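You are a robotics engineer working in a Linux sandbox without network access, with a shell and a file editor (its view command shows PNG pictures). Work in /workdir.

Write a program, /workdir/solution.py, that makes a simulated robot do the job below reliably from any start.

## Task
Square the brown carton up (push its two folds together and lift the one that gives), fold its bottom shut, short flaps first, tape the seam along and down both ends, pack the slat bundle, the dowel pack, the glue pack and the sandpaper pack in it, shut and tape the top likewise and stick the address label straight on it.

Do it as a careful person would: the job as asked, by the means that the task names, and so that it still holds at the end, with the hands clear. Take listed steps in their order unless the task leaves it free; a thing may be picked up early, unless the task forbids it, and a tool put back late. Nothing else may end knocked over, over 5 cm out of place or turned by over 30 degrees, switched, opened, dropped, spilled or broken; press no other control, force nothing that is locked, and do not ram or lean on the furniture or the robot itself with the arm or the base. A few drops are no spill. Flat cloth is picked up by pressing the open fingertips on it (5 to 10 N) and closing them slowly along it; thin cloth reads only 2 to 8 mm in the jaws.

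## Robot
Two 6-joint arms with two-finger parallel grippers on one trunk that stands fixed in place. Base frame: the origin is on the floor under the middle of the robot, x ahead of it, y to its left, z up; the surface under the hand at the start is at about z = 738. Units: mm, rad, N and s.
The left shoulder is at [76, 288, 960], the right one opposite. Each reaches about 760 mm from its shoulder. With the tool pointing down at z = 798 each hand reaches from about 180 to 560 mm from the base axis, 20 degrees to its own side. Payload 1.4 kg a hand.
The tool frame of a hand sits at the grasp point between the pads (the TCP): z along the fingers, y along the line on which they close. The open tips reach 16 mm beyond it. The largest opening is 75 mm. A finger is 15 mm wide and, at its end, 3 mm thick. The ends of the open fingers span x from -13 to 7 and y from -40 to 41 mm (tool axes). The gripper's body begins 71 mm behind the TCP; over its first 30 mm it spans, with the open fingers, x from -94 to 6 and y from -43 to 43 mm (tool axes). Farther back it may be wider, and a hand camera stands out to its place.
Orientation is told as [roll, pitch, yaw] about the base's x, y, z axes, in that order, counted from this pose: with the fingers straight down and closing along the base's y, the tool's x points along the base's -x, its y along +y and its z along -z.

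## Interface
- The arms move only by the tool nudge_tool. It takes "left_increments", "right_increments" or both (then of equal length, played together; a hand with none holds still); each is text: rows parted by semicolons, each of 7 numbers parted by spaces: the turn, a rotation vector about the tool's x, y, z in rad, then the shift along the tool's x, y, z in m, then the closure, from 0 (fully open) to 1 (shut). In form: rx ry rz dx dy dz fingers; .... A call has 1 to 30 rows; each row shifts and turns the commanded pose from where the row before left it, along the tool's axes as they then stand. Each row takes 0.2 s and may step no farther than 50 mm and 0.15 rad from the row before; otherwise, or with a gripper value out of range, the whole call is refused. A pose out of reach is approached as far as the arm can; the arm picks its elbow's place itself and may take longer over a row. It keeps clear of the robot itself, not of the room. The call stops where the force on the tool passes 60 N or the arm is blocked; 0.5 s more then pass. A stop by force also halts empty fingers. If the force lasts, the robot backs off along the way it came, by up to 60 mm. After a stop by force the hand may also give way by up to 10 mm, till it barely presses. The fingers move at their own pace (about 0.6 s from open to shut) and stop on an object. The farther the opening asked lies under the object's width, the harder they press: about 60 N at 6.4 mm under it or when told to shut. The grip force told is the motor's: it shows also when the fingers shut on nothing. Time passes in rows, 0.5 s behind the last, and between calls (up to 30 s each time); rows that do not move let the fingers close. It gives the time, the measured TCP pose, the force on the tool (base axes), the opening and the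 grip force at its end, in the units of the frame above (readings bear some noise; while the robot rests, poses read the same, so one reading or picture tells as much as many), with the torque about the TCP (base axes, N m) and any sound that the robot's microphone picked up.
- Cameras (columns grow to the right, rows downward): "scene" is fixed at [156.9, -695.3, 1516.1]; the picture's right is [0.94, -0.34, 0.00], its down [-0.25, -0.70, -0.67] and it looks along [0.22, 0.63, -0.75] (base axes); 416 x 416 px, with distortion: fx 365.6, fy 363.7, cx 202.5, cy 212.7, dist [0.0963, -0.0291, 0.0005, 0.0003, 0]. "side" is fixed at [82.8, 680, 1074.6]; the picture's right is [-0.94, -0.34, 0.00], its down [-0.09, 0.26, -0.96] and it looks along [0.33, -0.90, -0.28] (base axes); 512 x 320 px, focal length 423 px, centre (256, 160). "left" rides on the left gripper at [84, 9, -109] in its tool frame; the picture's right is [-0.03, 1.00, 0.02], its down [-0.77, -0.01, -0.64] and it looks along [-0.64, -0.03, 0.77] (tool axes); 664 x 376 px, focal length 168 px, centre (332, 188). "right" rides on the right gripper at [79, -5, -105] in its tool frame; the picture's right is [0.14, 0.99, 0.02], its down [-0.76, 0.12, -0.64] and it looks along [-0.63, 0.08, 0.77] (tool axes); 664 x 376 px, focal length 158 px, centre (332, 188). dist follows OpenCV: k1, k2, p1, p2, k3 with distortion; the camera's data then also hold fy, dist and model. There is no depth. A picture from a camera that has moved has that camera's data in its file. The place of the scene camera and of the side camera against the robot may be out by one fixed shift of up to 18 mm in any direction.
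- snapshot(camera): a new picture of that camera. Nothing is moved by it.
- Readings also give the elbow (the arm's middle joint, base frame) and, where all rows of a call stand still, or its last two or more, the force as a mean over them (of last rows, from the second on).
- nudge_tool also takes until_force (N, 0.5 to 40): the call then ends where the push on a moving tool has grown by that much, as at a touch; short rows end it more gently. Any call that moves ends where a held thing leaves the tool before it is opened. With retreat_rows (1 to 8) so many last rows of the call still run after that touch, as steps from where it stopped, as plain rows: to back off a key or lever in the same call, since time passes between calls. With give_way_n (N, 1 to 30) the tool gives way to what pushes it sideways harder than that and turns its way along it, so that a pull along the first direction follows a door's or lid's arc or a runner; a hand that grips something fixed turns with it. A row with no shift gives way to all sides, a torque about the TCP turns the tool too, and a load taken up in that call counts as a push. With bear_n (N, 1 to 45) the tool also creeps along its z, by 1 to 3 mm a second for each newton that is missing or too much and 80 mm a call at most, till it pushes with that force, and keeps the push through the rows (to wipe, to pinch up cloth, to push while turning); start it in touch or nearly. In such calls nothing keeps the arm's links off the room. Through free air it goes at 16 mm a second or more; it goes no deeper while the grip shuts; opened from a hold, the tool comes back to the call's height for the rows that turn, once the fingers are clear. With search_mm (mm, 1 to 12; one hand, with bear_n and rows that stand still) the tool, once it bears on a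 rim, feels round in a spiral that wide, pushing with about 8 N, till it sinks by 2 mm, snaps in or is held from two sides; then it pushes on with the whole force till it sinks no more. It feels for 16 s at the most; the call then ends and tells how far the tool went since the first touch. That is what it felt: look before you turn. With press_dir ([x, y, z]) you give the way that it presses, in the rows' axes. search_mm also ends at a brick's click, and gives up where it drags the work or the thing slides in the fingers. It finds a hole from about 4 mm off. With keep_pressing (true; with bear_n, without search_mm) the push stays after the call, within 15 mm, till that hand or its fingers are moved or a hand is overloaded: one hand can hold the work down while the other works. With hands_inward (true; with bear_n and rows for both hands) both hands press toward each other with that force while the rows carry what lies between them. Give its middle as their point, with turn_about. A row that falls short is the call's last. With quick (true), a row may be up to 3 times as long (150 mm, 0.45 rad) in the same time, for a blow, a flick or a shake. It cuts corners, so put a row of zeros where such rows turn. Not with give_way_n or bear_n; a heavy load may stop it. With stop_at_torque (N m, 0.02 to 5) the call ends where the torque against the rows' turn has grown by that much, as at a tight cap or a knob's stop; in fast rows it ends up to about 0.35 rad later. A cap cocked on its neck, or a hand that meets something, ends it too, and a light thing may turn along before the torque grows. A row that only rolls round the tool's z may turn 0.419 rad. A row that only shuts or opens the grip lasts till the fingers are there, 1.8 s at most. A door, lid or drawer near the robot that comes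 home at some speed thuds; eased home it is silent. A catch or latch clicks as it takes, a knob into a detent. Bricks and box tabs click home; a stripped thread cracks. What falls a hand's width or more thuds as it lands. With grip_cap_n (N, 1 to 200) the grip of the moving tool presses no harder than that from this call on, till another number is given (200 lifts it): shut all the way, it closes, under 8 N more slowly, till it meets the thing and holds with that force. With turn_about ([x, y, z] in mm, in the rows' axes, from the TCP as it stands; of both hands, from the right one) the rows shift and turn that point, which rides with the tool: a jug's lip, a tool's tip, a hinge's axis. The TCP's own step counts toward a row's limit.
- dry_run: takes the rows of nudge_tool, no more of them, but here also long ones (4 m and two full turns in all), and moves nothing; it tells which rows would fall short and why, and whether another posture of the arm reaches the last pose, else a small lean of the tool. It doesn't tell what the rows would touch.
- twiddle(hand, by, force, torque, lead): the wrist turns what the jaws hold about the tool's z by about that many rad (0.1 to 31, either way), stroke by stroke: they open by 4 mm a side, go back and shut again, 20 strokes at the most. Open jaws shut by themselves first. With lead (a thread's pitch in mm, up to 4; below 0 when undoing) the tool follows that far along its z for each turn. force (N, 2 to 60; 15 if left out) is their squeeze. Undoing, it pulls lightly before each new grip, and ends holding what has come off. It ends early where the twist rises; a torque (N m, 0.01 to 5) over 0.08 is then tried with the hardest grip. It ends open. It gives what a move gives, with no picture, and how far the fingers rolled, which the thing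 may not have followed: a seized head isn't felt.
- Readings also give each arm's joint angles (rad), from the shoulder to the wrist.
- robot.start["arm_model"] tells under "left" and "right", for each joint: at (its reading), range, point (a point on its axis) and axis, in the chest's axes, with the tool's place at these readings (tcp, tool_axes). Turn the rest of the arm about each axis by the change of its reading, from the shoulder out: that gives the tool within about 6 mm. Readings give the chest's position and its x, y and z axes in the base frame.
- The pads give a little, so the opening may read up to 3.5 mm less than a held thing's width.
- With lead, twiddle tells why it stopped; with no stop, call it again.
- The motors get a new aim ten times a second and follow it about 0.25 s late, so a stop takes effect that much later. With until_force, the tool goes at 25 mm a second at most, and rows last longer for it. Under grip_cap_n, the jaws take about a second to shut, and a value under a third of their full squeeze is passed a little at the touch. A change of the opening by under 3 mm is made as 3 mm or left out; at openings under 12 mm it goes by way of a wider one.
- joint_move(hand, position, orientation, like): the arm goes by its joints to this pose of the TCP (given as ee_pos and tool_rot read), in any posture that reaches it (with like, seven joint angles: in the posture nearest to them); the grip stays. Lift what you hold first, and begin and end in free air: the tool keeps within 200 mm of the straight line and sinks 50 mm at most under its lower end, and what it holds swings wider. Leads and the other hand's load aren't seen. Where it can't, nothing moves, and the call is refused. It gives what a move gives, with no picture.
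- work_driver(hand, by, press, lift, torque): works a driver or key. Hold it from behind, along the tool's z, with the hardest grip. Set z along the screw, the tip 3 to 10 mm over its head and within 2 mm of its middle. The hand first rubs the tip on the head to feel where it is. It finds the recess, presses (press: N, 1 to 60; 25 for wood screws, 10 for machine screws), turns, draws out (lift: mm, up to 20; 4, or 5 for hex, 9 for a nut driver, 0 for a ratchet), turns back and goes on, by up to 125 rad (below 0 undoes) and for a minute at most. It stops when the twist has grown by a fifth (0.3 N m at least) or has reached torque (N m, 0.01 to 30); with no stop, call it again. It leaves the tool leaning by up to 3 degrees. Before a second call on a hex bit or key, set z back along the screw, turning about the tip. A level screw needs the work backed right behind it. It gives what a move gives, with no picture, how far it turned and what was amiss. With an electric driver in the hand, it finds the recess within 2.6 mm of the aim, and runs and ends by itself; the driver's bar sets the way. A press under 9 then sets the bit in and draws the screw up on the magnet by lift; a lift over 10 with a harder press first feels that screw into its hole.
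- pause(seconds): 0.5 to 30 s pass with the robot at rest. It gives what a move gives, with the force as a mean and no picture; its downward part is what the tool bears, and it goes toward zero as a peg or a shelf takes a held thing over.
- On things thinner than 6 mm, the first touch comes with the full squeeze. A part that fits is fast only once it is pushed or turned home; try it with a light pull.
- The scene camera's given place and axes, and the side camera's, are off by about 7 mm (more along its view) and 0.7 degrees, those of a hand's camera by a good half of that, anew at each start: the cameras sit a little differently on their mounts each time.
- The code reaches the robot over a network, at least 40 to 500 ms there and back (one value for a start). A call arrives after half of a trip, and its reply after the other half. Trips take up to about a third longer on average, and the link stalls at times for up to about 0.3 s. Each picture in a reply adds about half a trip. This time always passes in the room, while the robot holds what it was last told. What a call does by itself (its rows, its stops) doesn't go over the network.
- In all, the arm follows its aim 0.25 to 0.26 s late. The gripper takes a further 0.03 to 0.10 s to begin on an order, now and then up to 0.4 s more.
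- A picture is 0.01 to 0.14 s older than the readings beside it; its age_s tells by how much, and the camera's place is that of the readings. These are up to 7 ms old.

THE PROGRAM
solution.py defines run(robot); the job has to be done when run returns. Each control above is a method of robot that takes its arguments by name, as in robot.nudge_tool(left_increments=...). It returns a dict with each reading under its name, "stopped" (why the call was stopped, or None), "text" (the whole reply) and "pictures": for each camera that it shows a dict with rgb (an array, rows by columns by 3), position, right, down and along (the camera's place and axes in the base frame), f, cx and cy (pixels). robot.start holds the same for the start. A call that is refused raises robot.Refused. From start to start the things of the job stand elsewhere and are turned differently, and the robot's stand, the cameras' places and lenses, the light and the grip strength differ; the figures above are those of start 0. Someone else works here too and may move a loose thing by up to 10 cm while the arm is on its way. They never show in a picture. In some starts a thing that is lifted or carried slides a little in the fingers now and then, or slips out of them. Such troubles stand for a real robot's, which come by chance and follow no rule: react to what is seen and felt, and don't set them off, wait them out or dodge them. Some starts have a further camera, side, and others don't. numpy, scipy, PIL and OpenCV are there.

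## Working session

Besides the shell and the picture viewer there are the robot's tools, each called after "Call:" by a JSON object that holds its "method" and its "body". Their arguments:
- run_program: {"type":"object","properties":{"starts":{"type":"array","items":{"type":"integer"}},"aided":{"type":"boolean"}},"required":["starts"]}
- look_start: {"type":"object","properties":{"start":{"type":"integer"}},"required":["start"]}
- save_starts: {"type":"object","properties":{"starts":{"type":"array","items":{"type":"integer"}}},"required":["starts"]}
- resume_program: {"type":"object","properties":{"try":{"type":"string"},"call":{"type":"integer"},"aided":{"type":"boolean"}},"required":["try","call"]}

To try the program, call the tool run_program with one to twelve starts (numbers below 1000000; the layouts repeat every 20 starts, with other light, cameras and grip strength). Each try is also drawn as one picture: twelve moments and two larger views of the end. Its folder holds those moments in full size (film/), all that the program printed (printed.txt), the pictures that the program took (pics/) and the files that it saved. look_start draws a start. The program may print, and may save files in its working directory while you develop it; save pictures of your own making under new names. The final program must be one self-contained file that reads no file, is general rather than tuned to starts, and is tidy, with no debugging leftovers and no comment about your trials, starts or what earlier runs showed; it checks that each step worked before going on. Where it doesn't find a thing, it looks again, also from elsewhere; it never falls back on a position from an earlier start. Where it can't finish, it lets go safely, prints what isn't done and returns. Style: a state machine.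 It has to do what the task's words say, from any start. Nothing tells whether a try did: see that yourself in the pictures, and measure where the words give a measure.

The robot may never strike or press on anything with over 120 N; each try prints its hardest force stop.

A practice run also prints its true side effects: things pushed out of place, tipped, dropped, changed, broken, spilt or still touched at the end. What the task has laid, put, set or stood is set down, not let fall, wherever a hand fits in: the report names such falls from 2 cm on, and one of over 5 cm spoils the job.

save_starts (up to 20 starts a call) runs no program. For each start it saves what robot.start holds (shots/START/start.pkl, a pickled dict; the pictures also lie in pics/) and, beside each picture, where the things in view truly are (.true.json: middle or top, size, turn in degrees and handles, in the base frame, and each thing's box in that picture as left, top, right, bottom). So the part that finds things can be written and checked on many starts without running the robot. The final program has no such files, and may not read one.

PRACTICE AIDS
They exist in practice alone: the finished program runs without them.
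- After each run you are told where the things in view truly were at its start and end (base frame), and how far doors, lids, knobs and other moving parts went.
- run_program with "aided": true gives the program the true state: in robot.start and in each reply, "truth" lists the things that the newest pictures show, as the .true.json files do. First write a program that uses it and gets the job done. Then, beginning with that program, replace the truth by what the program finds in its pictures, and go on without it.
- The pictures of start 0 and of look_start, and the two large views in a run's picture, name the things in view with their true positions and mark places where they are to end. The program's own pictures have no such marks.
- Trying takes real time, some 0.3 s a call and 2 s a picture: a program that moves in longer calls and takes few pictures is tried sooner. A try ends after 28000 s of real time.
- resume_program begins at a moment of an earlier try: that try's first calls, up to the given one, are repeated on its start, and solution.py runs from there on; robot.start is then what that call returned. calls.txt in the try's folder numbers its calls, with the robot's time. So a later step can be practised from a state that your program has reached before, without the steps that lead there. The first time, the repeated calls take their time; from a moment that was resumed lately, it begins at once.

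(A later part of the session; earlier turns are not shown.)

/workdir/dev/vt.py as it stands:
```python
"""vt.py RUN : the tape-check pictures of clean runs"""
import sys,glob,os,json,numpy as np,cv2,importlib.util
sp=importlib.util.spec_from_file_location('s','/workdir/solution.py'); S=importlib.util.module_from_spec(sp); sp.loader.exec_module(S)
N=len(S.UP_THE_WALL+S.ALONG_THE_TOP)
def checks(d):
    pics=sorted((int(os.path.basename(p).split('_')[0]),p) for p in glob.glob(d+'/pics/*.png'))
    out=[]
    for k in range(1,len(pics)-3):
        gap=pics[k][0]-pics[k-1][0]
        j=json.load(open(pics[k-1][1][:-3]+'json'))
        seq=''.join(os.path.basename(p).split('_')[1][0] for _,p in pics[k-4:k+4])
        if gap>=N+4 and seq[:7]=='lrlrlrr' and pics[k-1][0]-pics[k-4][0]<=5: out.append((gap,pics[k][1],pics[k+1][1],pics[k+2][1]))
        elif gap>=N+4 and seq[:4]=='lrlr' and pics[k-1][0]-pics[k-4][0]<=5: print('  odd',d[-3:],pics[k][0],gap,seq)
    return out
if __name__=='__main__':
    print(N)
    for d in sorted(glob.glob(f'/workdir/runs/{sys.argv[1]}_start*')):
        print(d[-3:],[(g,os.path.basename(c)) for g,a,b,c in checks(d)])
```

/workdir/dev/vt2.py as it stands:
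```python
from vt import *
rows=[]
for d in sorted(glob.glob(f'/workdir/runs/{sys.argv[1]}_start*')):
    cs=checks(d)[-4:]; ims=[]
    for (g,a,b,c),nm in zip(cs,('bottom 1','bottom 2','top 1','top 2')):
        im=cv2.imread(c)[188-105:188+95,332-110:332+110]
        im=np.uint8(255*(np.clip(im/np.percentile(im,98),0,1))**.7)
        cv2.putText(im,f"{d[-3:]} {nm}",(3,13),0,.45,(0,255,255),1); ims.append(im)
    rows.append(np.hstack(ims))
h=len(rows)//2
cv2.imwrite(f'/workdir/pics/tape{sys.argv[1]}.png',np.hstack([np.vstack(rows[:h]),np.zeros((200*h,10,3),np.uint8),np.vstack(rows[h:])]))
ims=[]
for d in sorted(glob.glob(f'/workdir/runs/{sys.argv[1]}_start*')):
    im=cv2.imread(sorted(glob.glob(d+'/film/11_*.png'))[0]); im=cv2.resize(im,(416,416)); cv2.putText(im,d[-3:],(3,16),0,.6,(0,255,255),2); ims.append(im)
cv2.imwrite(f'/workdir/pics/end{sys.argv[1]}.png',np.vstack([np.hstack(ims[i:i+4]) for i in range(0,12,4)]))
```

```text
truly, at the start (base frame, mm): brown carton middle [367.0, -70.0, 739.0], turned -79.0 degrees; slat bundle middle [436.0, 150.0, 749.0], turned -8.0 degrees; brown carton inside top [323.0, -79.0, 826.0], turned -79.0 degrees; dowel pack middle [448.0, 250.0, 754.0], turned 157.0 degrees; glue pack middle [655.0, 96.0, 756.0], turned -94.0 degrees; sandpaper pack middle [361.0, 300.0, 750.0], turned -104.0 degrees; address label middle [582.0, -407.0, 813.0], turned -95.0 degrees; brown carton back wall middle [400.0, -237.0, 749.0], turned to 178.0 degrees (shut 90.0, open 0.0); brown carton back bottom flap middle [308.0, -255.0, 749.0], turned to 0.0 degrees (shut 90.0, open 0.0); brown carton front bottom flap middle [275.0, -89.0, 739.0], turned to 0.0 degrees (shut 90.0, open 0.0); brown carton left wall middle [360.0, -36.0,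 746.0], turned to 2.0 degrees (shut 90.0, open 0.0); brown carton left bottom flap middle [272.0, -53.0, 746.0], turned to 0.0 degrees (shut 90.0, open 0.0); brown carton back top flap middle [492.0, -219.0, 749.0], turned to 0.0 degrees (shut 90.0, open 0.0); brown carton front top flap middle [459.0, -52.0, 739.0], turned to 0.0 degrees (shut 90.0, open 0.0); brown carton left top flap middle [448.0, -18.0, 746.0], turned to 0.0 degrees (shut 90.0, open 0.0); red tape gun middle [326.0, -524.0, 767.0], turned 47.0 degrees
truly, at the end (base frame, mm): brown carton middle [463.0, 0.0, 790.0], turned -75.0 degrees; slat bundle middle [412.0, -13.0, 757.0], turned 105.0 degrees; brown carton inside top [380.0, -22.0, 745.0], turned -75.0 degrees; dowel pack middle [346.0, -15.0, 760.0], turned -75.0 degrees; glue pack middle [409.0, 4.0, 786.0], turned 104.0 degrees; sandpaper pack middle [351.0, -30.0, 789.0], turned 103.0 degrees; address label middle [343.0, -35.0, 843.0], turned 15.0 degrees; red tape gun middle [318.0, -526.0, 767.0], turned 52.0 degrees; label feeder middle [608.0, -410.0, 775.0], turned -95.0 degrees; brown carton right wall middle [411.0, -141.0, 790.0], turned to 89.1 degrees (shut 90.0, open 0.0); brown carton right top flap middle [399.0, -100.0, 837.0], turned to 89.9 degrees (shut 90.0, open 0.0); brown carton left wall middle [348.0, 94.0, 790.0], turned to 89.1 degrees (shut 90.0, open 0.0); brown carton left top flap middle [360.0, 53.0, 837.0], turned to 89.9 degrees (shut 90.0, open 0.0); brown carton back top flap middle [338.0, -36.0, 841.0], turned to 90.2 degrees (shut 90.0, open 0.0)
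truly, parts that move: brown carton back wall turns from 90 (shut) to 0 (open) degrees: 178 at the start, 45 to 178 on the way, 90.9 at the end; brown carton back bottom flap turns from 90 (shut) to 0 (open) degrees: 0 at the start, -20.1 to 90.5 on the way, 90 at the end; brown carton front bottom flap turns from 90 (shut) to 0 (open) degrees: 0 at the start, -2 to 90.5 on the way, 90 at the end; brown carton left wall turns from 90 (shut) to 0 (open) degrees: 2 at the start, 2 to 135 on the way, 89.1 at the end; brown carton left bottom flap turns from 90 (shut) to 0 (open) degrees: 0 at the start, -0.9 to 160.3 on the way, 89.7 at the end; brown carton back top flap turns from 90 (shut) to 0 (open) degrees: 0 at the start, -20.3 to 90.3 on the way, 90.2 at the end; brown carton front top flap turns from 90 (shut) to 0 (open) degrees: 0 at the start, -2.9 to 90.3 on the way, 90.1 at the end; brown carton left top flap turns from 90 (shut) to 0 (open) degrees: 0 at the start, 0 to 101.9 on the way, 89.9 at the end
tape: the move ended early: stopped in row 4 (right hand): the held thing left the tool; the commanded pose is now the measured one
recover: the tape gun isn't found

start 326: the program ran to its end; ended at 2071 s after 1018 calls; force stops 0; side effects: none; picture: runs/108_start326/film.png
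truly, at the start (base frame, mm): brown carton middle [379.0, 44.0, 732.0], turned -64.0 degrees; slat bundle middle [357.0, 212.0, 742.0], turned 23.0 degrees; brown carton inside top [339.0, 24.0, 819.0], turned -64.0 degrees; dowel pack middle [404.0, 449.0, 747.0], turned 153.0 degrees; glue pack middle [506.0, 299.0, 748.0], turned -84.0 degrees; sandpaper pack middle [604.0, 135.0, 743.0], turned 83.0 degrees; address label middle [661.0, -267.0, 805.0], turned -80.0 degrees; brown carton left wall middle [364.0, 75.0, 739.0], turned to 2.0 degrees (shut 90.0, open 0.0); brown carton front bottom flap middle [295.0, 3.0, 732.0], turned to 0.0 degrees (shut 90.0, open 0.0); brown carton left top flap middle [445.0, 114.0, 739.0], turned to 0.0 degrees (shut 90.0, open 0.0); brown carton left bottom flap middle [283.0, 36.0, 739.0], turned to 0.0 degrees (shut 90.0, open 0.0); brown carton back bottom flap middle [368.0, -150.0, 742.0], turned to 0.0 degrees (shut 90.0, open 0.0); brown carton front top flap middle [464.0, 84.0, 732.0], turned to 0.0 degrees (shut 90.0, open 0.0); brown carton back wall middle [453.0, -110.0, 742.0], turned to 178.0 degrees (shut 90.0, open 0.0); brown carton back top flap middle [537.0, -69.0, 742.0], turned to 0.0 degrees (shut 90.0, open 0.0); red tape gun middle [412.0, -320.0, 759.0], turned 8.0 degrees
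truly, at the end (base frame, mm): brown carton middle [467.0, 16.0, 783.0], turned -72.0 degrees; slat bundle middle [418.0, 4.0, 749.0], turned 108.0 degrees; brown carton inside top [384.0, -10.0, 738.0], turned -72.0 degrees; dowel pack middle [348.0, 1.0, 753.0], turned -72.0 degrees; glue pack middle [414.0, 23.0, 779.0], turned 107.0 degrees; sandpaper pack middle [354.0, -19.0, 781.0], turned -73.0 degrees; address label middle [342.0, -21.0, 835.0], turned 17.0 degrees; red tape gun middle [414.0, -321.0, 759.0], turned 14.0 degrees; brown carton right top flap middle [408.0, -87.0, 830.0], turned to 89.9 degrees (shut 90.0, open 0.0); brown carton right wall middle [422.0, -128.0, 783.0], turned to 89.0 degrees (shut 90.0, open 0.0); brown carton left wall middle [347.0, 105.0, 783.0], turned to 89.0 degrees (shut 90.0, open 0.0); brown carton left top flap middle [361.0, 64.0, 830.0], turned to 89.9 degrees (shut 90.0, open 0.0)
truly, parts that move: brown carton left wall turns from 90 (shut) to 0 (open) degrees: 2 at the start, 2 to 135 on the way, 89 at the end; brown carton front bottom flap turns from 90 (shut) to 0 (open) degrees: 0 at the start, -3.2 to 90.4 on the way, 90 at the end; brown carton left top flap turns from 90 (shut) to 0 (open) degrees: 0 at the start, 0 to 98.7 on the way, 89.9 at the end; brown carton left bottom flap turns from 90 (shut) to 0 (open) degrees: 0 at the start, -0.3 to 161.1 on the way, 89.7 at the end; brown carton back bottom flap turns from 90 (shut) to 0 (open) degrees: 0 at the start, -18.4 to 90.3 on the way, 90 at the end; brown carton front top flap turns from 90 (shut) to 0 (open) degrees: 0 at the start, -0.8 to 90.3 on the way, 90.1 at the end; brown carton back wall turns from 90 (shut) to 0 (open) degrees: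 178 at the start, 45 to 178 on the way, 91 at the end; brown carton back top flap turns from 90 (shut) to 0 (open) degrees: 0 at the start, -20.5 to 90.2 on the way, 90.1 at the end
clear space: the slat bundle has moved

start 327: the program ran to its end; ended at 1936 s after 974 calls; force stops 0; side effects: none; picture: runs/108_start327/film.png
truly, at the start (base frame, mm): brown carton middle [343.0, -137.0, 735.0], turned -115.0 degrees; slat bundle middle [357.0, 106.0, 745.0], turned 26.0 degrees; brown carton inside top [302.0, -119.0, 822.0], turned -115.0 degrees; dowel pack middle [539.0, 117.0, 749.0], turned 43.0 degrees; glue pack middle [610.0, -22.0, 750.0], turned 19.0 degrees; sandpaper pack middle [443.0, 288.0, 745.0], turned -82.0 degrees; address label middle [522.0, -434.0, 809.0], turned -105.0 degrees; brown carton left bottom flap middle [276.0, -68.0, 742.0], turned to 0.0 degrees (shut 90.0, open 0.0); brown carton back wall middle [272.0, -292.0, 745.0], turned to 178.0 degrees (shut 90.0, open 0.0); brown carton front bottom flap middle [257.0, -98.0, 735.0], turned to 0.0 degrees (shut 90.0, open 0.0); brown carton left wall middle [357.0, -105.0, 742.0], turned to 2.0 degrees (shut 90.0, open 0.0); brown carton back bottom flap middle [187.0, -252.0, 745.0], turned to 0.0 degrees (shut 90.0, open 0.0); brown carton right wall middle [257.0, -324.0, 738.0], turned to 2.0 degrees (shut 90.0, open 0.0); brown carton front top flap middle [428.0, -176.0, 735.0], turned to 0.0 degrees (shut 90.0, open 0.0); brown carton left top flap middle [439.0, -143.0, 742.0], turned to 0.0 degrees (shut 90.0, open 0.0); brown carton back top flap middle [357.0, -331.0, 745.0], turned to 0.0 degrees (shut 90.0, open 0.0)
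truly, at the end (base frame, mm): brown carton middle [456.0, 28.0, 786.0], turned -63.0 degrees; slat bundle middle [415.0, 14.0, 752.0], turned 114.0 degrees; brown carton inside top [378.0, -11.0, 741.0], turned -63.0 degrees; dowel pack middle [351.0, -4.0, 755.0], turned 110.0 degrees; glue pack middle [420.0, 8.0, 781.0], turned 114.0 degrees; sandpaper pack middle [350.0, -4.0, 783.0], turned 110.0 degrees; address label middle [345.0, -29.0, 840.0], turned 27.0 degrees; label feeder middle [547.0, -440.0, 771.0], turned -105.0 degrees; red tape gun middle [405.0, -595.0, 762.0], turned -3.0 degrees; brown carton right top flap middle [413.0, -83.0, 833.0], turned to 89.7 degrees (shut 90.0, open 0.0); brown carton right wall middle [434.0, -122.0, 786.0], turned to 88.4 degrees (shut 90.0, open 0.0); brown carton left wall middle [324.0, 96.0, 786.0], turned to 88.4 degrees (shut 90.0, open 0.0); brown carton left top flap middle [345.0, 58.0, 833.0], turned to 89.7 degrees (shut 90.0, open 0.0); brown carton back top flap middle [341.0, -34.0, 838.0], turned to 88.7 degrees (shut 90.0, open 0.0)
truly, parts that move: brown carton left bottom flap turns from 90 (shut) to 0 (open) degrees: 0 at the start, -0.3 to 157.2 on the way, 89.7 at the end; brown carton back wall turns from 90 (shut) to 0 (open) degrees: 178 at the start, 45 to 178 on the way, 91.6 at the end; brown carton front bottom flap turns from 90 (shut) to 0 (open) degrees: 0 at the start, -2.3 to 90.4 on the way, 90 at the end; brown carton left wall turns from 90 (shut) to 0 (open) degrees: 2 at the start, 2 to 135 on the way, 88.4 at the end; brown carton back bottom flap turns from 90 (shut) to 0 (open) degrees: 0 at the start, -19.7 to 90.3 on the way, 90 at the end; brown carton right wall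 turns from 90 (shut) to 0 (open) degrees: 2 at the start, 2 to 135 on the way, 88.4 at the end; brown carton front top flap turns from 90 (shut) to 0 (open) degrees: 0 at the start, -0.7 to 90.3 on the way, 89.9 at the end; brown carton left top flap turns from 90 (shut) to 0 (open) degrees: 0 at the start, 0 to 104.1 on the way, 89.7 at the end

start 329: the program ran to its end; ended at 1862 s after 966 calls; force stops 0; side effects: none; picture: runs/108_start329/film.png
truly, at the start (base frame, mm): brown carton middle [412.0, -93.0, 738.0], turned -84.0 degrees; slat bundle middle [380.0, 155.0, 748.0], turned 173.0 degrees; brown carton inside top [367.0, -98.0, 825.0], turned -84.0 degrees; dowel pack middle [625.0, -21.0, 754.0], turned -53.0 degrees; glue pack middle [542.0, 182.0, 755.0], turned -47.0 degrees; sandpaper pack middle [424.0, 291.0, 750.0], turned -135.0 degrees; address label middle [603.0, -431.0, 812.0], turned -123.0 degrees; brown carton back bottom flap middle [337.0, -273.0, 748.0], turned to 0.0 degrees (shut 90.0, open 0.0); brown carton front bottom flap middle [319.0, -104.0, 738.0], turned to 0.0 degrees (shut 90.0, open 0.0); brown carton back wall middle [431.0, -262.0, 748.0], turned to 178.0 degrees (shut 90.0, open 0.0); brown carton left bottom flap middle [319.0, -69.0, 745.0], turned to 0.0 degrees (shut 90.0, open 0.0); brown carton left wall middle [408.0, -59.0, 745.0], turned to 2.0 degrees (shut 90.0, open 0.0); brown carton back top flap middle [524.0, -252.0, 748.0], turned to 0.0 degrees (shut 90.0, open 0.0); brown carton front top flap middle [505.0, -83.0, 738.0], turned to 0.0 degrees (shut 90.0, open 0.0); brown carton left top flap middle [497.0, -49.0, 745.0], turned to 0.0 degrees (shut 90.0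, open 0.0); red tape gun middle [315.0, -515.0, 766.0], turned 58.0 degrees
truly, at the end (base frame, mm): brown carton middle [452.0, 41.0, 789.0], turned -65.0 degrees; slat bundle middle [402.0, 19.0, 756.0], turned -65.0 degrees; brown carton inside top [373.0, 4.0, 744.0], turned -65.0 degrees; dowel pack middle [353.0, -30.0, 760.0], turned -64.0 degrees; glue pack middle [398.0, 36.0, 786.0], turned 114.0 degrees; sandpaper pack middle [350.0, -10.0, 789.0], turned -65.0 degrees; address label middle [343.0, -12.0, 842.0], turned 25.0 degrees; red tape gun middle [316.0, -528.0, 766.0], turned 57.0 degrees; label feeder middle [624.0, -446.0, 774.0], turned -123.0 degrees; brown carton left wall middle [321.0, 113.0, 789.0], turned to 89.5 degrees (shut 90.0, open 0.0); brown carton left top flap middle [340.0, 74.0, 836.0], turned to 89.8 degrees (shut 90.0, open 0.0); brown carton right wall middle [425.0, -107.0, 789.0], turned to 89.5 degrees (shut 90.0, open 0.0); brown carton right top flap middle [407.0, -68.0, 836.0], turned to 89.8 degrees (shut 90.0, open 0.0)
truly, parts that move: brown carton back bottom flap turns from 90 (shut) to 0 (open) degrees: 0 at the start, -22.3 to 90.4 on the way, 90 at the end; brown carton front bottom flap turns from 90 (shut) to 0 (open) degrees: 0 at the start, -3.6 to 90.4 on the way, 90 at the end; brown carton back wall turns from 90 (shut) to 0 (open) degrees: 178 at the start, 45 to 178 on the way, 90.5 at the end; brown carton left bottom flap turns from 90 (shut) to 0 (open) degrees: 0 at the start, 0 to 160.1 on the way, 89.7 at the end; brown carton left wall turns from 90 (shut) to 0 (open) degrees: 2 at the start, 2 to 135 on the way, 89.5 at the end; brown carton back top flap turns from 90 (shut) to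 0 (open) degrees: 0 at the start, -21 to 90.3 on the way, 89.9 at the end; brown carton front top flap turns from 90 (shut) to 0 (open) degrees: 0 at the start, -2.1 to 90.3 on the way, 90 at the end; brown carton left top flap turns from 90 (shut) to 0 (open) degrees: 0 at the start, 0 to 99.3 on the way, 89.8 at the end

start 332: the program ran to its end; ended at 2357 s after 1041 calls; force stops 0; side effects: none; picture: runs/108_start332/film.png
truly, at the start (base frame, mm): brown carton middle [439.0, -19.0, 733.0], turned -77.0 degrees; slat bundle middle [536.0, 250.0, 743.0], turned 13.0 degrees; brown carton inside top [395.0, -29.0, 819.0], turned -77.0 degrees; dowel pack middle [442.0, 365.0, 747.0], turned 151.0 degrees; glue pack middle [664.0, 61.0, 748.0], turned -7.0 degrees; sandpaper pack middle [597.0, 364.0, 743.0], turned -3.0 degrees; address label middle [686.0, -184.0, 806.0], turned -77.0 degrees; brown carton front bottom flap middle [347.0, -40.0, 733.0], turned to 0.0 degrees (shut 90.0, open 0.0); brown carton left bottom flap middle [343.0, -5.0, 740.0], turned to 0.0 degrees (shut 90.0, open 0.0); brown carton left wall middle [431.0, 15.0, 740.0], turned to 2.0 degrees (shut 90.0, open 0.0); brown carton back bottom flap middle [385.0, -206.0, 742.0], turned to 0.0 degrees (shut 90.0, open 0.0); brown carton back wall middle [477.0, -185.0, 742.0], turned to 178.0 degrees (shut 90.0, open 0.0); brown carton right bottom flap middle [397.0, -239.0, 736.0], turned to -0.0 degrees (shut 90.0, open 0.0); brown carton right wall middle [485.0, -220.0, 736.0], turned to 2.0 degrees (shut 90.0, open 0.0); brown carton left top flap middle [518.0, 35.0, 740.0], turned to 0.0 degrees (shut 90.0, open 0.0); brown carton front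 top flap middle [530.0, 2.0, 733.0], turned to 0.0 degrees (shut 90.0, open 0.0)
truly, at the end (base frame, mm): brown carton middle [452.0, 39.0, 783.0], turned -66.0 degrees; slat bundle middle [403.0, 14.0, 750.0], turned 114.0 degrees; brown carton inside top [372.0, 4.0, 739.0], turned -66.0 degrees; dowel pack middle [336.0, 9.0, 753.0], turned -65.0 degrees; glue pack middle [400.0, 36.0, 779.0], turned 113.0 degrees; sandpaper pack middle [345.0, -9.0, 781.0], turned -66.0 degrees; address label middle [334.0, -9.0, 836.0], turned 24.0 degrees; red tape gun middle [550.0, -426.0, 760.0], turned 10.0 degrees; brown carton left wall middle [323.0, 115.0, 783.0], turned to 89.5 degrees (shut 90.0, open 0.0); brown carton left top flap middle [341.0, 75.0, 830.0], turned to 89.9 degrees (shut 90.0, open 0.0); brown carton right top flap middle [404.0, -69.0, 830.0], turned to 89.9 degrees (shut 90.0, open 0.0); brown carton right wall middle [422.0, -108.0, 783.0], turned to 89.5 degrees (shut 90.0, open 0.0)
truly, parts that move: brown carton front bottom flap turns from 90 (shut) to 0 (open) degrees: 0 at the start, -2.8 to 90.3 on the way, 90 at the end; brown carton left bottom flap turns from 90 (shut) to 0 (open) degrees: 0 at the start, 0 to 153.9 on the way, 89.7 at the end; brown carton left wall turns from 90 (shut) to 0 (open) degrees: 2 at the start, 2 to 135 on the way, 89.5 at the end; brown carton back bottom flap turns from 90 (shut) to 0 (open) degrees: 0 at the start, -22 to 90.4 on the way, 90 at the end; brown carton back wall turns from 90 (shut) to 0 (open) degrees: 178 at the start, 45 to 178 on the way, 90.5 at the end; brown carton right bottom flap turns from 90 (shut) to 0 (open) degrees: -0 at the start, -0.6 to 158.8 on the way, 89.7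 at the end; brown carton right wall turns from 90 (shut) to 0 (open) degrees: 2 at the start, 2 to 135 on the way, 89.5 at the end; brown carton left top flap turns from 90 (shut) to 0 (open) degrees: 0 at the start, 0 to 98.7 on the way, 89.9 at the end
clear space: the move ended early: stopped in row 1 (left hand): the held thing left the tool; the commanded pose is now the measured one
tape: the move ended early: stopped in row 23 (right hand): the held thing left the tool; the commanded pose is now the measured one

start 334: the program ran to its end; ended at 2468 s after 1136 calls; force stops 0; side effects: none; picture: runs/108_start334/film.png
truly, at the start (base frame, mm): brown carton middle [249.0, -142.0, 735.0], turned -121.0 degrees; slat bundle middle [428.0, 175.0, 745.0], turned 142.0 degrees; brown carton inside top [211.0, -120.0, 822.0], turned -121.0 degrees; dowel pack middle [444.0, -17.0, 749.0], turned -74.0 degrees; glue pack middle [581.0, -81.0, 750.0], turned -62.0 degrees; sandpaper pack middle [413.0, -267.0, 745.0], turned -138.0 degrees; address label middle [254.0, -546.0, 809.0], turned -121.0 degrees; brown carton back top flap middle [244.0, -336.0, 745.0], turned to 0.0 degrees (shut 90.0, open 0.0); brown carton front top flap middle [330.0, -190.0, 735.0], turned to 0.0 degrees (shut 90.0, open 0.0); brown carton back wall middle [163.0, -289.0, 745.0], turned to 178.0 degrees (shut 90.0, open 0.0); brown carton left top flap middle [345.0, -158.0, 742.0], turned to 0.0 degrees (shut 90.0, open 0.0); brown carton left wall middle [267.0, -112.0, 742.0], turned to 2.0 degrees (shut 90.0, open 0.0); brown carton back bottom flap middle [82.0, -241.0, 745.0], turned to 0.0 degrees (shut 90.0, open 0.0); brown carton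 front bottom flap middle [168.0, -95.0, 735.0], turned to 0.0 degrees (shut 90.0, open 0.0); brown carton left bottom flap middle [190.0, -66.0, 742.0], turned to 0.0 degrees (shut 90.0, open 0.0); label feeder middle [277.0, -559.0, 771.0], turned -121.0 degrees
truly, at the end (base frame, mm): brown carton middle [466.0, -27.0, 786.0], turned -99.0 degrees; slat bundle middle [415.0, -3.0, 753.0], turned -100.0 degrees; brown carton inside top [380.0, -13.0, 742.0], turned -99.0 degrees; dowel pack middle [345.0, -30.0, 756.0], turned 80.0 degrees; glue pack middle [415.0, -23.0, 781.0], turned 81.0 degrees; sandpaper pack middle [352.0, -11.0, 781.0], turned 81.0 degrees; address label middle [343.0, -7.0, 839.0], turned -10.0 degrees; label feeder middle [281.0, -559.0, 771.0], turned -122.0 degrees; carton leaflet middle [606.0, -394.0, 866.0], turned -120.0 degrees; brown carton right wall middle [361.0, -134.0, 786.0], turned to 90.0 degrees (shut 90.0, open 0.0); brown carton right top flap middle [368.0, -91.0, 833.0], turned to 89.8 degrees (shut 90.0, open 0.0); brown carton left wall middle [399.0, 107.0, 786.0], turned to 90.0 degrees (shut 90.0, open 0.0); brown carton left top flap middle [392.0, 64.0, 833.0], turned to 89.8 degrees (shut 90.0, open 0.0)
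truly, parts that move: brown carton back top flap turns from 90 (shut) to 0 (open) degrees: 0 at the start, -19.5 to 90.3 on the way, 90.1 at the end; brown carton front top flap turns from 90 (shut) to 0 (open) degrees: 0 at the start, -1.2 to 90.3 on the way, 90.1 at the end; brown carton back wall turns from 90 (shut) to 0 (open) degrees: 178 at the start, 45 to 178 on the way, 90 at the end; brown carton left top flap turns from 90 (shut) to 0 (open) degrees: 0 at the start, 0 to 101.5 on the way, 89.8 at the end; brown carton left wall turns from 90 (shut) to 0 (open) degrees: 2 at the start, 2 to 135 on the way, 90 at the end; brown carton back bottom flap turns from 90 (shut) to 0 (open) degrees: 0 at the start, -20.4 to 90.3 on the way, 89.8 at the end; brown carton front bottom flap turns from 90 (shut) to 0 (open) degrees: 0 at the start, -2.5 to 90.3 on the way, 89.8 at the end; brown carton left bottom flap turns from 90 (shut) to 0 (open) degrees: 0 at the start, 0 to 124.7 on the way, 89.7 at the end
clear space: the move ended early: stopped in row 5 (right hand): the held thing left the tool; the commanded pose is now the measured one
recover: the glue pack has slipped out
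return gun: the move ended early: stopped in row 5 (right hand): the held thing left the tool; the commanded pose is now the measured one

start 336: the program ran to its end; ended at 2068 s after 1059 calls; force stops 0; side effects: none; picture: runs/108_start336/film.png
truly, at the start (base frame, mm): brown carton middle [458.0, 64.0, 751.0], turned -84.0 degrees; slat bundle middle [666.0, 217.0, 761.0], turned 110.0 degrees; brown carton inside top [413.0, 60.0, 838.0], turned -84.0 degrees; dowel pack middle [344.0, 250.0, 764.0], turned -29.0 degrees; glue pack middle [313.0, 464.0, 765.0], turned 139.0 degrees; sandpaper pack middle [551.0, 298.0, 761.0], turned 119.0 degrees; address label middle [631.0, -311.0, 824.0], turned -101.0 degrees; brown carton front bottom flap middle [364.0, 55.0, 751.0], turned to 0.0 degrees (shut 90.0, open 0.0); brown carton back bottom flap middle [381.0, -114.0, 761.0], turned to 0.0 degrees (shut 90.0, open 0.0); brown carton left bottom flap middle [365.0, 90.0, 758.0], turned to 0.0 degrees (shut 90.0, open 0.0); brown carton left wall middle [454.0, 99.0, 758.0], turned to 2.0 degrees (shut 90.0, open 0.0); brown carton back wall middle [474.0, -105.0, 761.0], turned to 178.0 degrees (shut 90.0, open 0.0); brown carton left top flap middle [544.0, 108.0, 758.0], turned to 0.0 degrees (shut 90.0, open 0.0); brown carton front top flap middle [551.0, 73.0, 751.0], turned to 0.0 degrees (shut 90.0, open 0.0); brown carton back top flap middle [568.0, -96.0, 761.0], turned to 0.0 degrees (shut 90.0, open 0.0); red tape gun middle [417.0, -335.0, 778.0], turned -16.0 degrees
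truly, at the end (base frame, mm): brown carton middle [454.0, 32.0, 802.0], turned -66.0 degrees; slat bundle middle [404.0, 14.0, 768.0], turned -67.0 degrees; brown carton inside top [375.0, -3.0, 757.0], turned -66.0 degrees; dowel pack middle [329.0, 16.0, 771.0], turned 111.0 degrees; glue pack middle [397.0, 25.0, 796.0], turned -66.0 degrees; sandpaper pack middle [336.0, -1.0, 796.0], turned -68.0 degrees; address label middle [339.0, -12.0, 854.0], turned 23.0 degrees; red tape gun middle [414.0, -338.0, 778.0], turned -22.0 degrees; brown carton right wall middle [423.0, -115.0, 802.0], turned to 89.8 degrees (shut 90.0, open 0.0); brown carton right top flap middle [406.0, -75.0, 848.0], turned to 89.8 degrees (shut 90.0, open 0.0); brown carton left wall middle [326.0, 109.0, 802.0], turned to 89.8 degrees (shut 90.0, open 0.0); brown carton left top flap middle [343.0, 69.0, 848.0], turned to 89.8 degrees (shut 90.0, open 0.0); label feeder middle [657.0, -316.0, 787.0], turned -101.0 degrees
truly, parts that move: brown carton front bottom flap turns from 90 (shut) to 0 (open) degrees: 0 at the start, -4.9 to 90.4 on the way, 90 at the end; brown carton back bottom flap turns from 90 (shut) to 0 (open) degrees: 0 at the start, -19.1 to 90.4 on the way, 90 at the end; brown carton left bottom flap turns from 90 (shut) to 0 (open) degrees: 0 at the start, 0 to 160.9 on the way, 89.7 at the end; brown carton left wall turns from 90 (shut) to 0 (open) degrees: 2 at the start, 2 to 135 on the way, 89.8 at the end; brown carton back wall turns from 90 (shut) to 0 (open) degrees: 178 at the start, 45 to 178 on the way, 90.2 at the end; brown carton left top flap turns from 90 (shut) to 0 (open) degrees: 0 at the start, 0 to 110.2 on the way, 89.8 at the end; brown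 carton front top flap turns from 90 (shut) to 0 (open) degrees: 0 at the start, -1.5 to 90.3 on the way, 90.1 at the end; brown carton back top flap turns from 90 (shut) to 0 (open) degrees: 0 at the start, -20.1 to 90.3 on the way, 90.1 at the end
clear space: the move ended early: stopped in row 5 (left hand): the held thing left the tool; the commanded pose is now the measured one
clear space: the move ended early: stopped in row 5 (left hand): the held thing left the tool; the commanded pose is now the measured one
recover: the slat bundle has slipped out

start 338: the program ran to its end; ended at 2109 s after 992 calls; force stops 0; side effects: none; picture: runs/108_start338/film.png
truly, at the start (base frame, mm): brown carton middle [313.0, -82.0, 738.0], turned -69.0 degrees; slat bundle middle [371.0, 151.0, 747.0], turned -11.0 degrees; brown carton inside top [271.0, -98.0, 824.0], turned -69.0 degrees; dowel pack middle [588.0, 211.0, 752.0], turned 19.0 degrees; glue pack middle [579.0, -119.0, 753.0], turned 175.0 degrees; sandpaper pack middle [370.0, 251.0, 748.0], turned -121.0 degrees; address label middle [584.0, -389.0, 811.0], turned -97.0 degrees; brown carton back wall middle [375.0, -240.0, 747.0], turned to 178.0 degrees (shut 90.0, open 0.0); brown carton back bottom flap middle [288.0, -274.0, 747.0], turned to 0.0 degrees (shut 90.0, open 0.0); brown carton back top flap middle [462.0, -206.0, 747.0], turned to 0.0 degrees (shut 90.0, open 0.0); brown carton front bottom flap middle [226.0, -116.0, 738.0], turned to 0.0 degrees (shut 90.0, open 0.0); brown carton left wall middle [300.0, -49.0, 744.0], turned to 2.0 degrees (shut 90.0, open 0.0); brown carton left bottom flap middle [216.0, -82.0, 744.0], turned to 0.0 degrees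 (shut 90.0, open 0.0); brown carton front top flap middle [400.0, -48.0, 738.0], turned to 0.0 degrees (shut 90.0, open 0.0); brown carton left top flap middle [384.0, -16.0, 744.0], turned to 0.0 degrees (shut 90.0, open 0.0); red tape gun middle [329.0, -494.0, 765.0], turned 8.0 degrees
truly, at the end (base frame, mm): brown carton middle [456.0, 33.0, 788.0], turned -67.0 degrees; slat bundle middle [410.0, 18.0, 755.0], turned 112.0 degrees; brown carton inside top [376.0, 0.0, 744.0], turned -67.0 degrees; dowel pack middle [338.0, 7.0, 758.0], turned 111.0 degrees; glue pack middle [419.0, -7.0, 784.0], turned 111.0 degrees; sandpaper pack middle [339.0, 3.0, 787.0], turned -68.0 degrees; address label middle [338.0, -11.0, 841.0], turned 23.0 degrees; red tape gun middle [331.0, -497.0, 765.0], turned 14.0 degrees; label feeder middle [609.0, -393.0, 773.0], turned -97.0 degrees; brown carton left wall middle [330.0, 112.0, 788.0], turned to 89.5 degrees (shut 90.0, open 0.0); brown carton left top flap middle [346.0, 72.0, 835.0], turned to 89.8 degrees (shut 90.0, open 0.0); brown carton right wall middle [423.0, -113.0, 788.0], turned to 89.5 degrees (shut 90.0, open 0.0); brown carton right top flap middle [406.0, -73.0, 835.0], turned to 89.8 degrees (shut 90.0, open 0.0)
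truly, parts that move: brown carton back wall turns from 90 (shut) to 0 (open) degrees: 178 at the start, 45 to 178 on the way, 90.5 at the end; brown carton back bottom flap turns from 90 (shut) to 0 (open) degrees: 0 at the start, -18.9 to 90.4 on the way, 90 at the end; brown carton back top flap turns from 90 (shut) to 0 (open) degrees: 0 at the start, -20.1 to 90.3 on the way, 90 at the end; brown carton front bottom flap turns from 90 (shut) to 0 (open) degrees: 0 at the start, -1 to 90.4 on the way, 90 at the end; brown carton left wall turns from 90 (shut) to 0 (open) degrees: 2 at the start, 2 to 135 on the way, 89.5 at the end; brown carton left bottom flap turns from 90 (shut) to 0 (open) degrees: 0 at the start, -1.2 to 157.7 on the way, 89.7 at the end; brown carton front top flap turns from 90 (shut) to 0 (open) degrees: 0 at the start, -0.6 to 90.3 on the way, 90 at the end; brown carton left top flap turns from 90 (shut) to 0 (open) degrees: 0 at the start, 0 to 102.1 on the way, 89.8 at the end
clear space: the glue pack has moved

start 339: the program ran to its end; ended at 1972 s after 1037 calls; force stops 0; side effects: none; picture: runs/108_start339/film.png
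truly, at the start (base frame, mm): brown carton middle [434.0, 152.0, 744.0], turned -98.0 degrees; slat bundle middle [285.0, 339.0, 754.0], turned -148.0 degrees; brown carton inside top [390.0, 158.0, 830.0], turned -98.0 degrees; dowel pack middle [636.0, 142.0, 757.0], turned 73.0 degrees; glue pack middle [547.0, 465.0, 758.0], turned -42.0 degrees; sandpaper pack middle [363.0, 555.0, 754.0], turned 48.0 degrees; address label middle [639.0, -67.0, 817.0], turned -91.0 degrees; brown carton left bottom flap middle [350.0, 199.0, 751.0], turned to 0.0 degrees (shut 90.0, open 0.0); brown carton front bottom flap middle [341.0, 165.0, 744.0], turned to 0.0 degrees (shut 90.0, open 0.0); red tape gun middle [572.0, -297.0, 771.0], turned 37.0 degrees; brown carton left wall middle [439.0, 187.0, 751.0], turned to 2.0 degrees (shut 90.0, open 0.0); brown carton right bottom flap middle [317.0, -39.0, 747.0], turned to -0.0 degrees (shut 90.0, open 0.0); brown carton right wall middle [406.0, -51.0, 747.0], turned to 2.0 degrees (shut 90.0, open 0.0); brown carton right top flap middle [495.0, -63.0, 747.0], turned to -0.0 degrees (shut 90.0, open 0.0); brown carton left top flap middle [528.0, 174.0, 751.0], turned to 0.0 degrees (shut 90.0, open 0.0); brown carton back bottom flap middle [318.0, -3.0, 754.0], turned to 0.0 degrees (shut 90.0, open 0.0)
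truly, at the end (base frame, mm): brown carton middle [434.0, -58.0, 794.0], turned -123.0 degrees; slat bundle middle [391.0, -26.0, 761.0], turned -124.0 degrees; brown carton inside top [362.0, -11.0, 750.0], turned -123.0 degrees; dowel pack middle [348.0, 26.0, 764.0], turned 58.0 degrees; glue pack middle [404.0, -11.0, 789.0], turned 56.0 degrees; sandpaper pack middle [345.0, 18.0, 790.0], turned 57.0 degrees; address label middle [393.0, -31.0, 847.0], turned -33.0 degrees; red tape gun middle [573.0, -301.0, 771.0], turned 43.0 degrees; brown carton right top flap middle [317.0, -77.0, 841.0], turned to 89.9 degrees (shut 90.0, open 0.0); brown carton right wall middle [294.0, -113.0, 794.0], turned to 89.0 degrees (shut 90.0, open 0.0); brown carton left top flap middle [405.0, 54.0, 841.0], turned to 89.9 degrees (shut 90.0, open 0.0); brown carton left wall middle [428.0, 90.0, 794.0], turned to 89.0 degrees (shut 90.0, open 0.0); brown carton front top flap middle [398.0, -35.0, 845.0], turned to 90.1 degrees (shut 90.0, open 0.0)
truly, parts that move: brown carton left bottom flap turns from 90 (shut) to 0 (open) degrees: 0 at the start, -0.2 to 152.9 on the way, 89.7 at the end; brown carton front bottom flap turns from 90 (shut) to 0 (open) degrees: 0 at the start, -0.5 to 90.3 on the way, 90 at the end; brown carton left wall turns from 90 (shut) to 0 (open) degrees: 2 at the start, 2 to 135 on the way, 89 at the end; brown carton right bottom flap turns from 90 (shut) to 0 (open) degrees: -0 at the start, -0.8 to 152.7 on the way, 89.7 at the end; brown carton right wall turns from 90 (shut) to 0 (open) degrees: 2 at the start, 2 to 135 on the way, 89 at the end; brown carton right top flap turns from 90 (shut) to 0 (open) degrees: -0 at the start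, -0 to 125.6 on the way, 89.9 at the end; brown carton left top flap turns from 90 (shut) to 0 (open) degrees: 0 at the start, 0 to 111.5 on the way, 89.9 at the end; brown carton back bottom flap turns from 90 (shut) to 0 (open) degrees: 0 at the start, -21.7 to 90.3 on the way, 90 at the end
clear space: the dowel pack has moved
```

```bash
cd /workdir/dev; python3 vt.py 108; python3 vt2.py 108; cmp ../solution.py clean_107.py && echo same; cmp ../solution.py ../runs/108_start321/solution.py && echo same_as_run
```

```text
14
321 [(25, '473_right.png'), (25, '558_right.png'), (25, '921_right.png'), (21, '1001_right.png'), (22, '1072_right.png'), (25, '1144_right.png')]
322 [(27, '461_right.png'), (26, '544_right.png'), (26, '890_right.png'), (25, '974_right.png')]
323 [(25, '459_right.png'), (24, '544_right.png'), (25, '986_right.png'), (24, '1068_right.png')]
324 [(24, '601_right.png'), (25, '681_right.png'), (24, '1017_right.png'), (25, '1096_right.png')]
326 [(26, '513_right.png'), (25, '595_right.png'), (25, '933_right.png'), (25, '1016_right.png')]
327 [(26, '463_right.png'), (26, '547_right.png'), (25, '891_right.png'), (25, '974_right.png')]
329 [(26, '487_right.png'), (26, '571_right.png'), (26, '900_right.png'), (25, '980_right.png')]
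332 [(26, '484_right.png'), (26, '567_right.png'), (24, '963_right.png'), (25, '1045_right.png')]
334 [(26, '569_right.png'), (26, '651_right.png'), (26, '995_right.png'), (25, '1076_right.png')]
336 [(26, '489_right.png'), (25, '537_right.png'), (25, '622_right.png'), (24, '977_right.png'), (24, '1059_right.png')]
338 [(26, '475_right.png'), (26, '558_right.png'), (26, '912_right.png'), (26, '994_right.png')]
339 [(26, '476_right.png'), (25, '559_right.png'), (26, '905_right.png'), (26, '987_right.png')]
same
same_as_run
```

```bash
cd /workdir/dev; sed -i 's/cs=checks(d)\[-4:\]/cs=[c for c in checks(d) if c[0]>=24][-4:]/' vt2.py; python3 vt2.py 108
```

```text
(no output)
```

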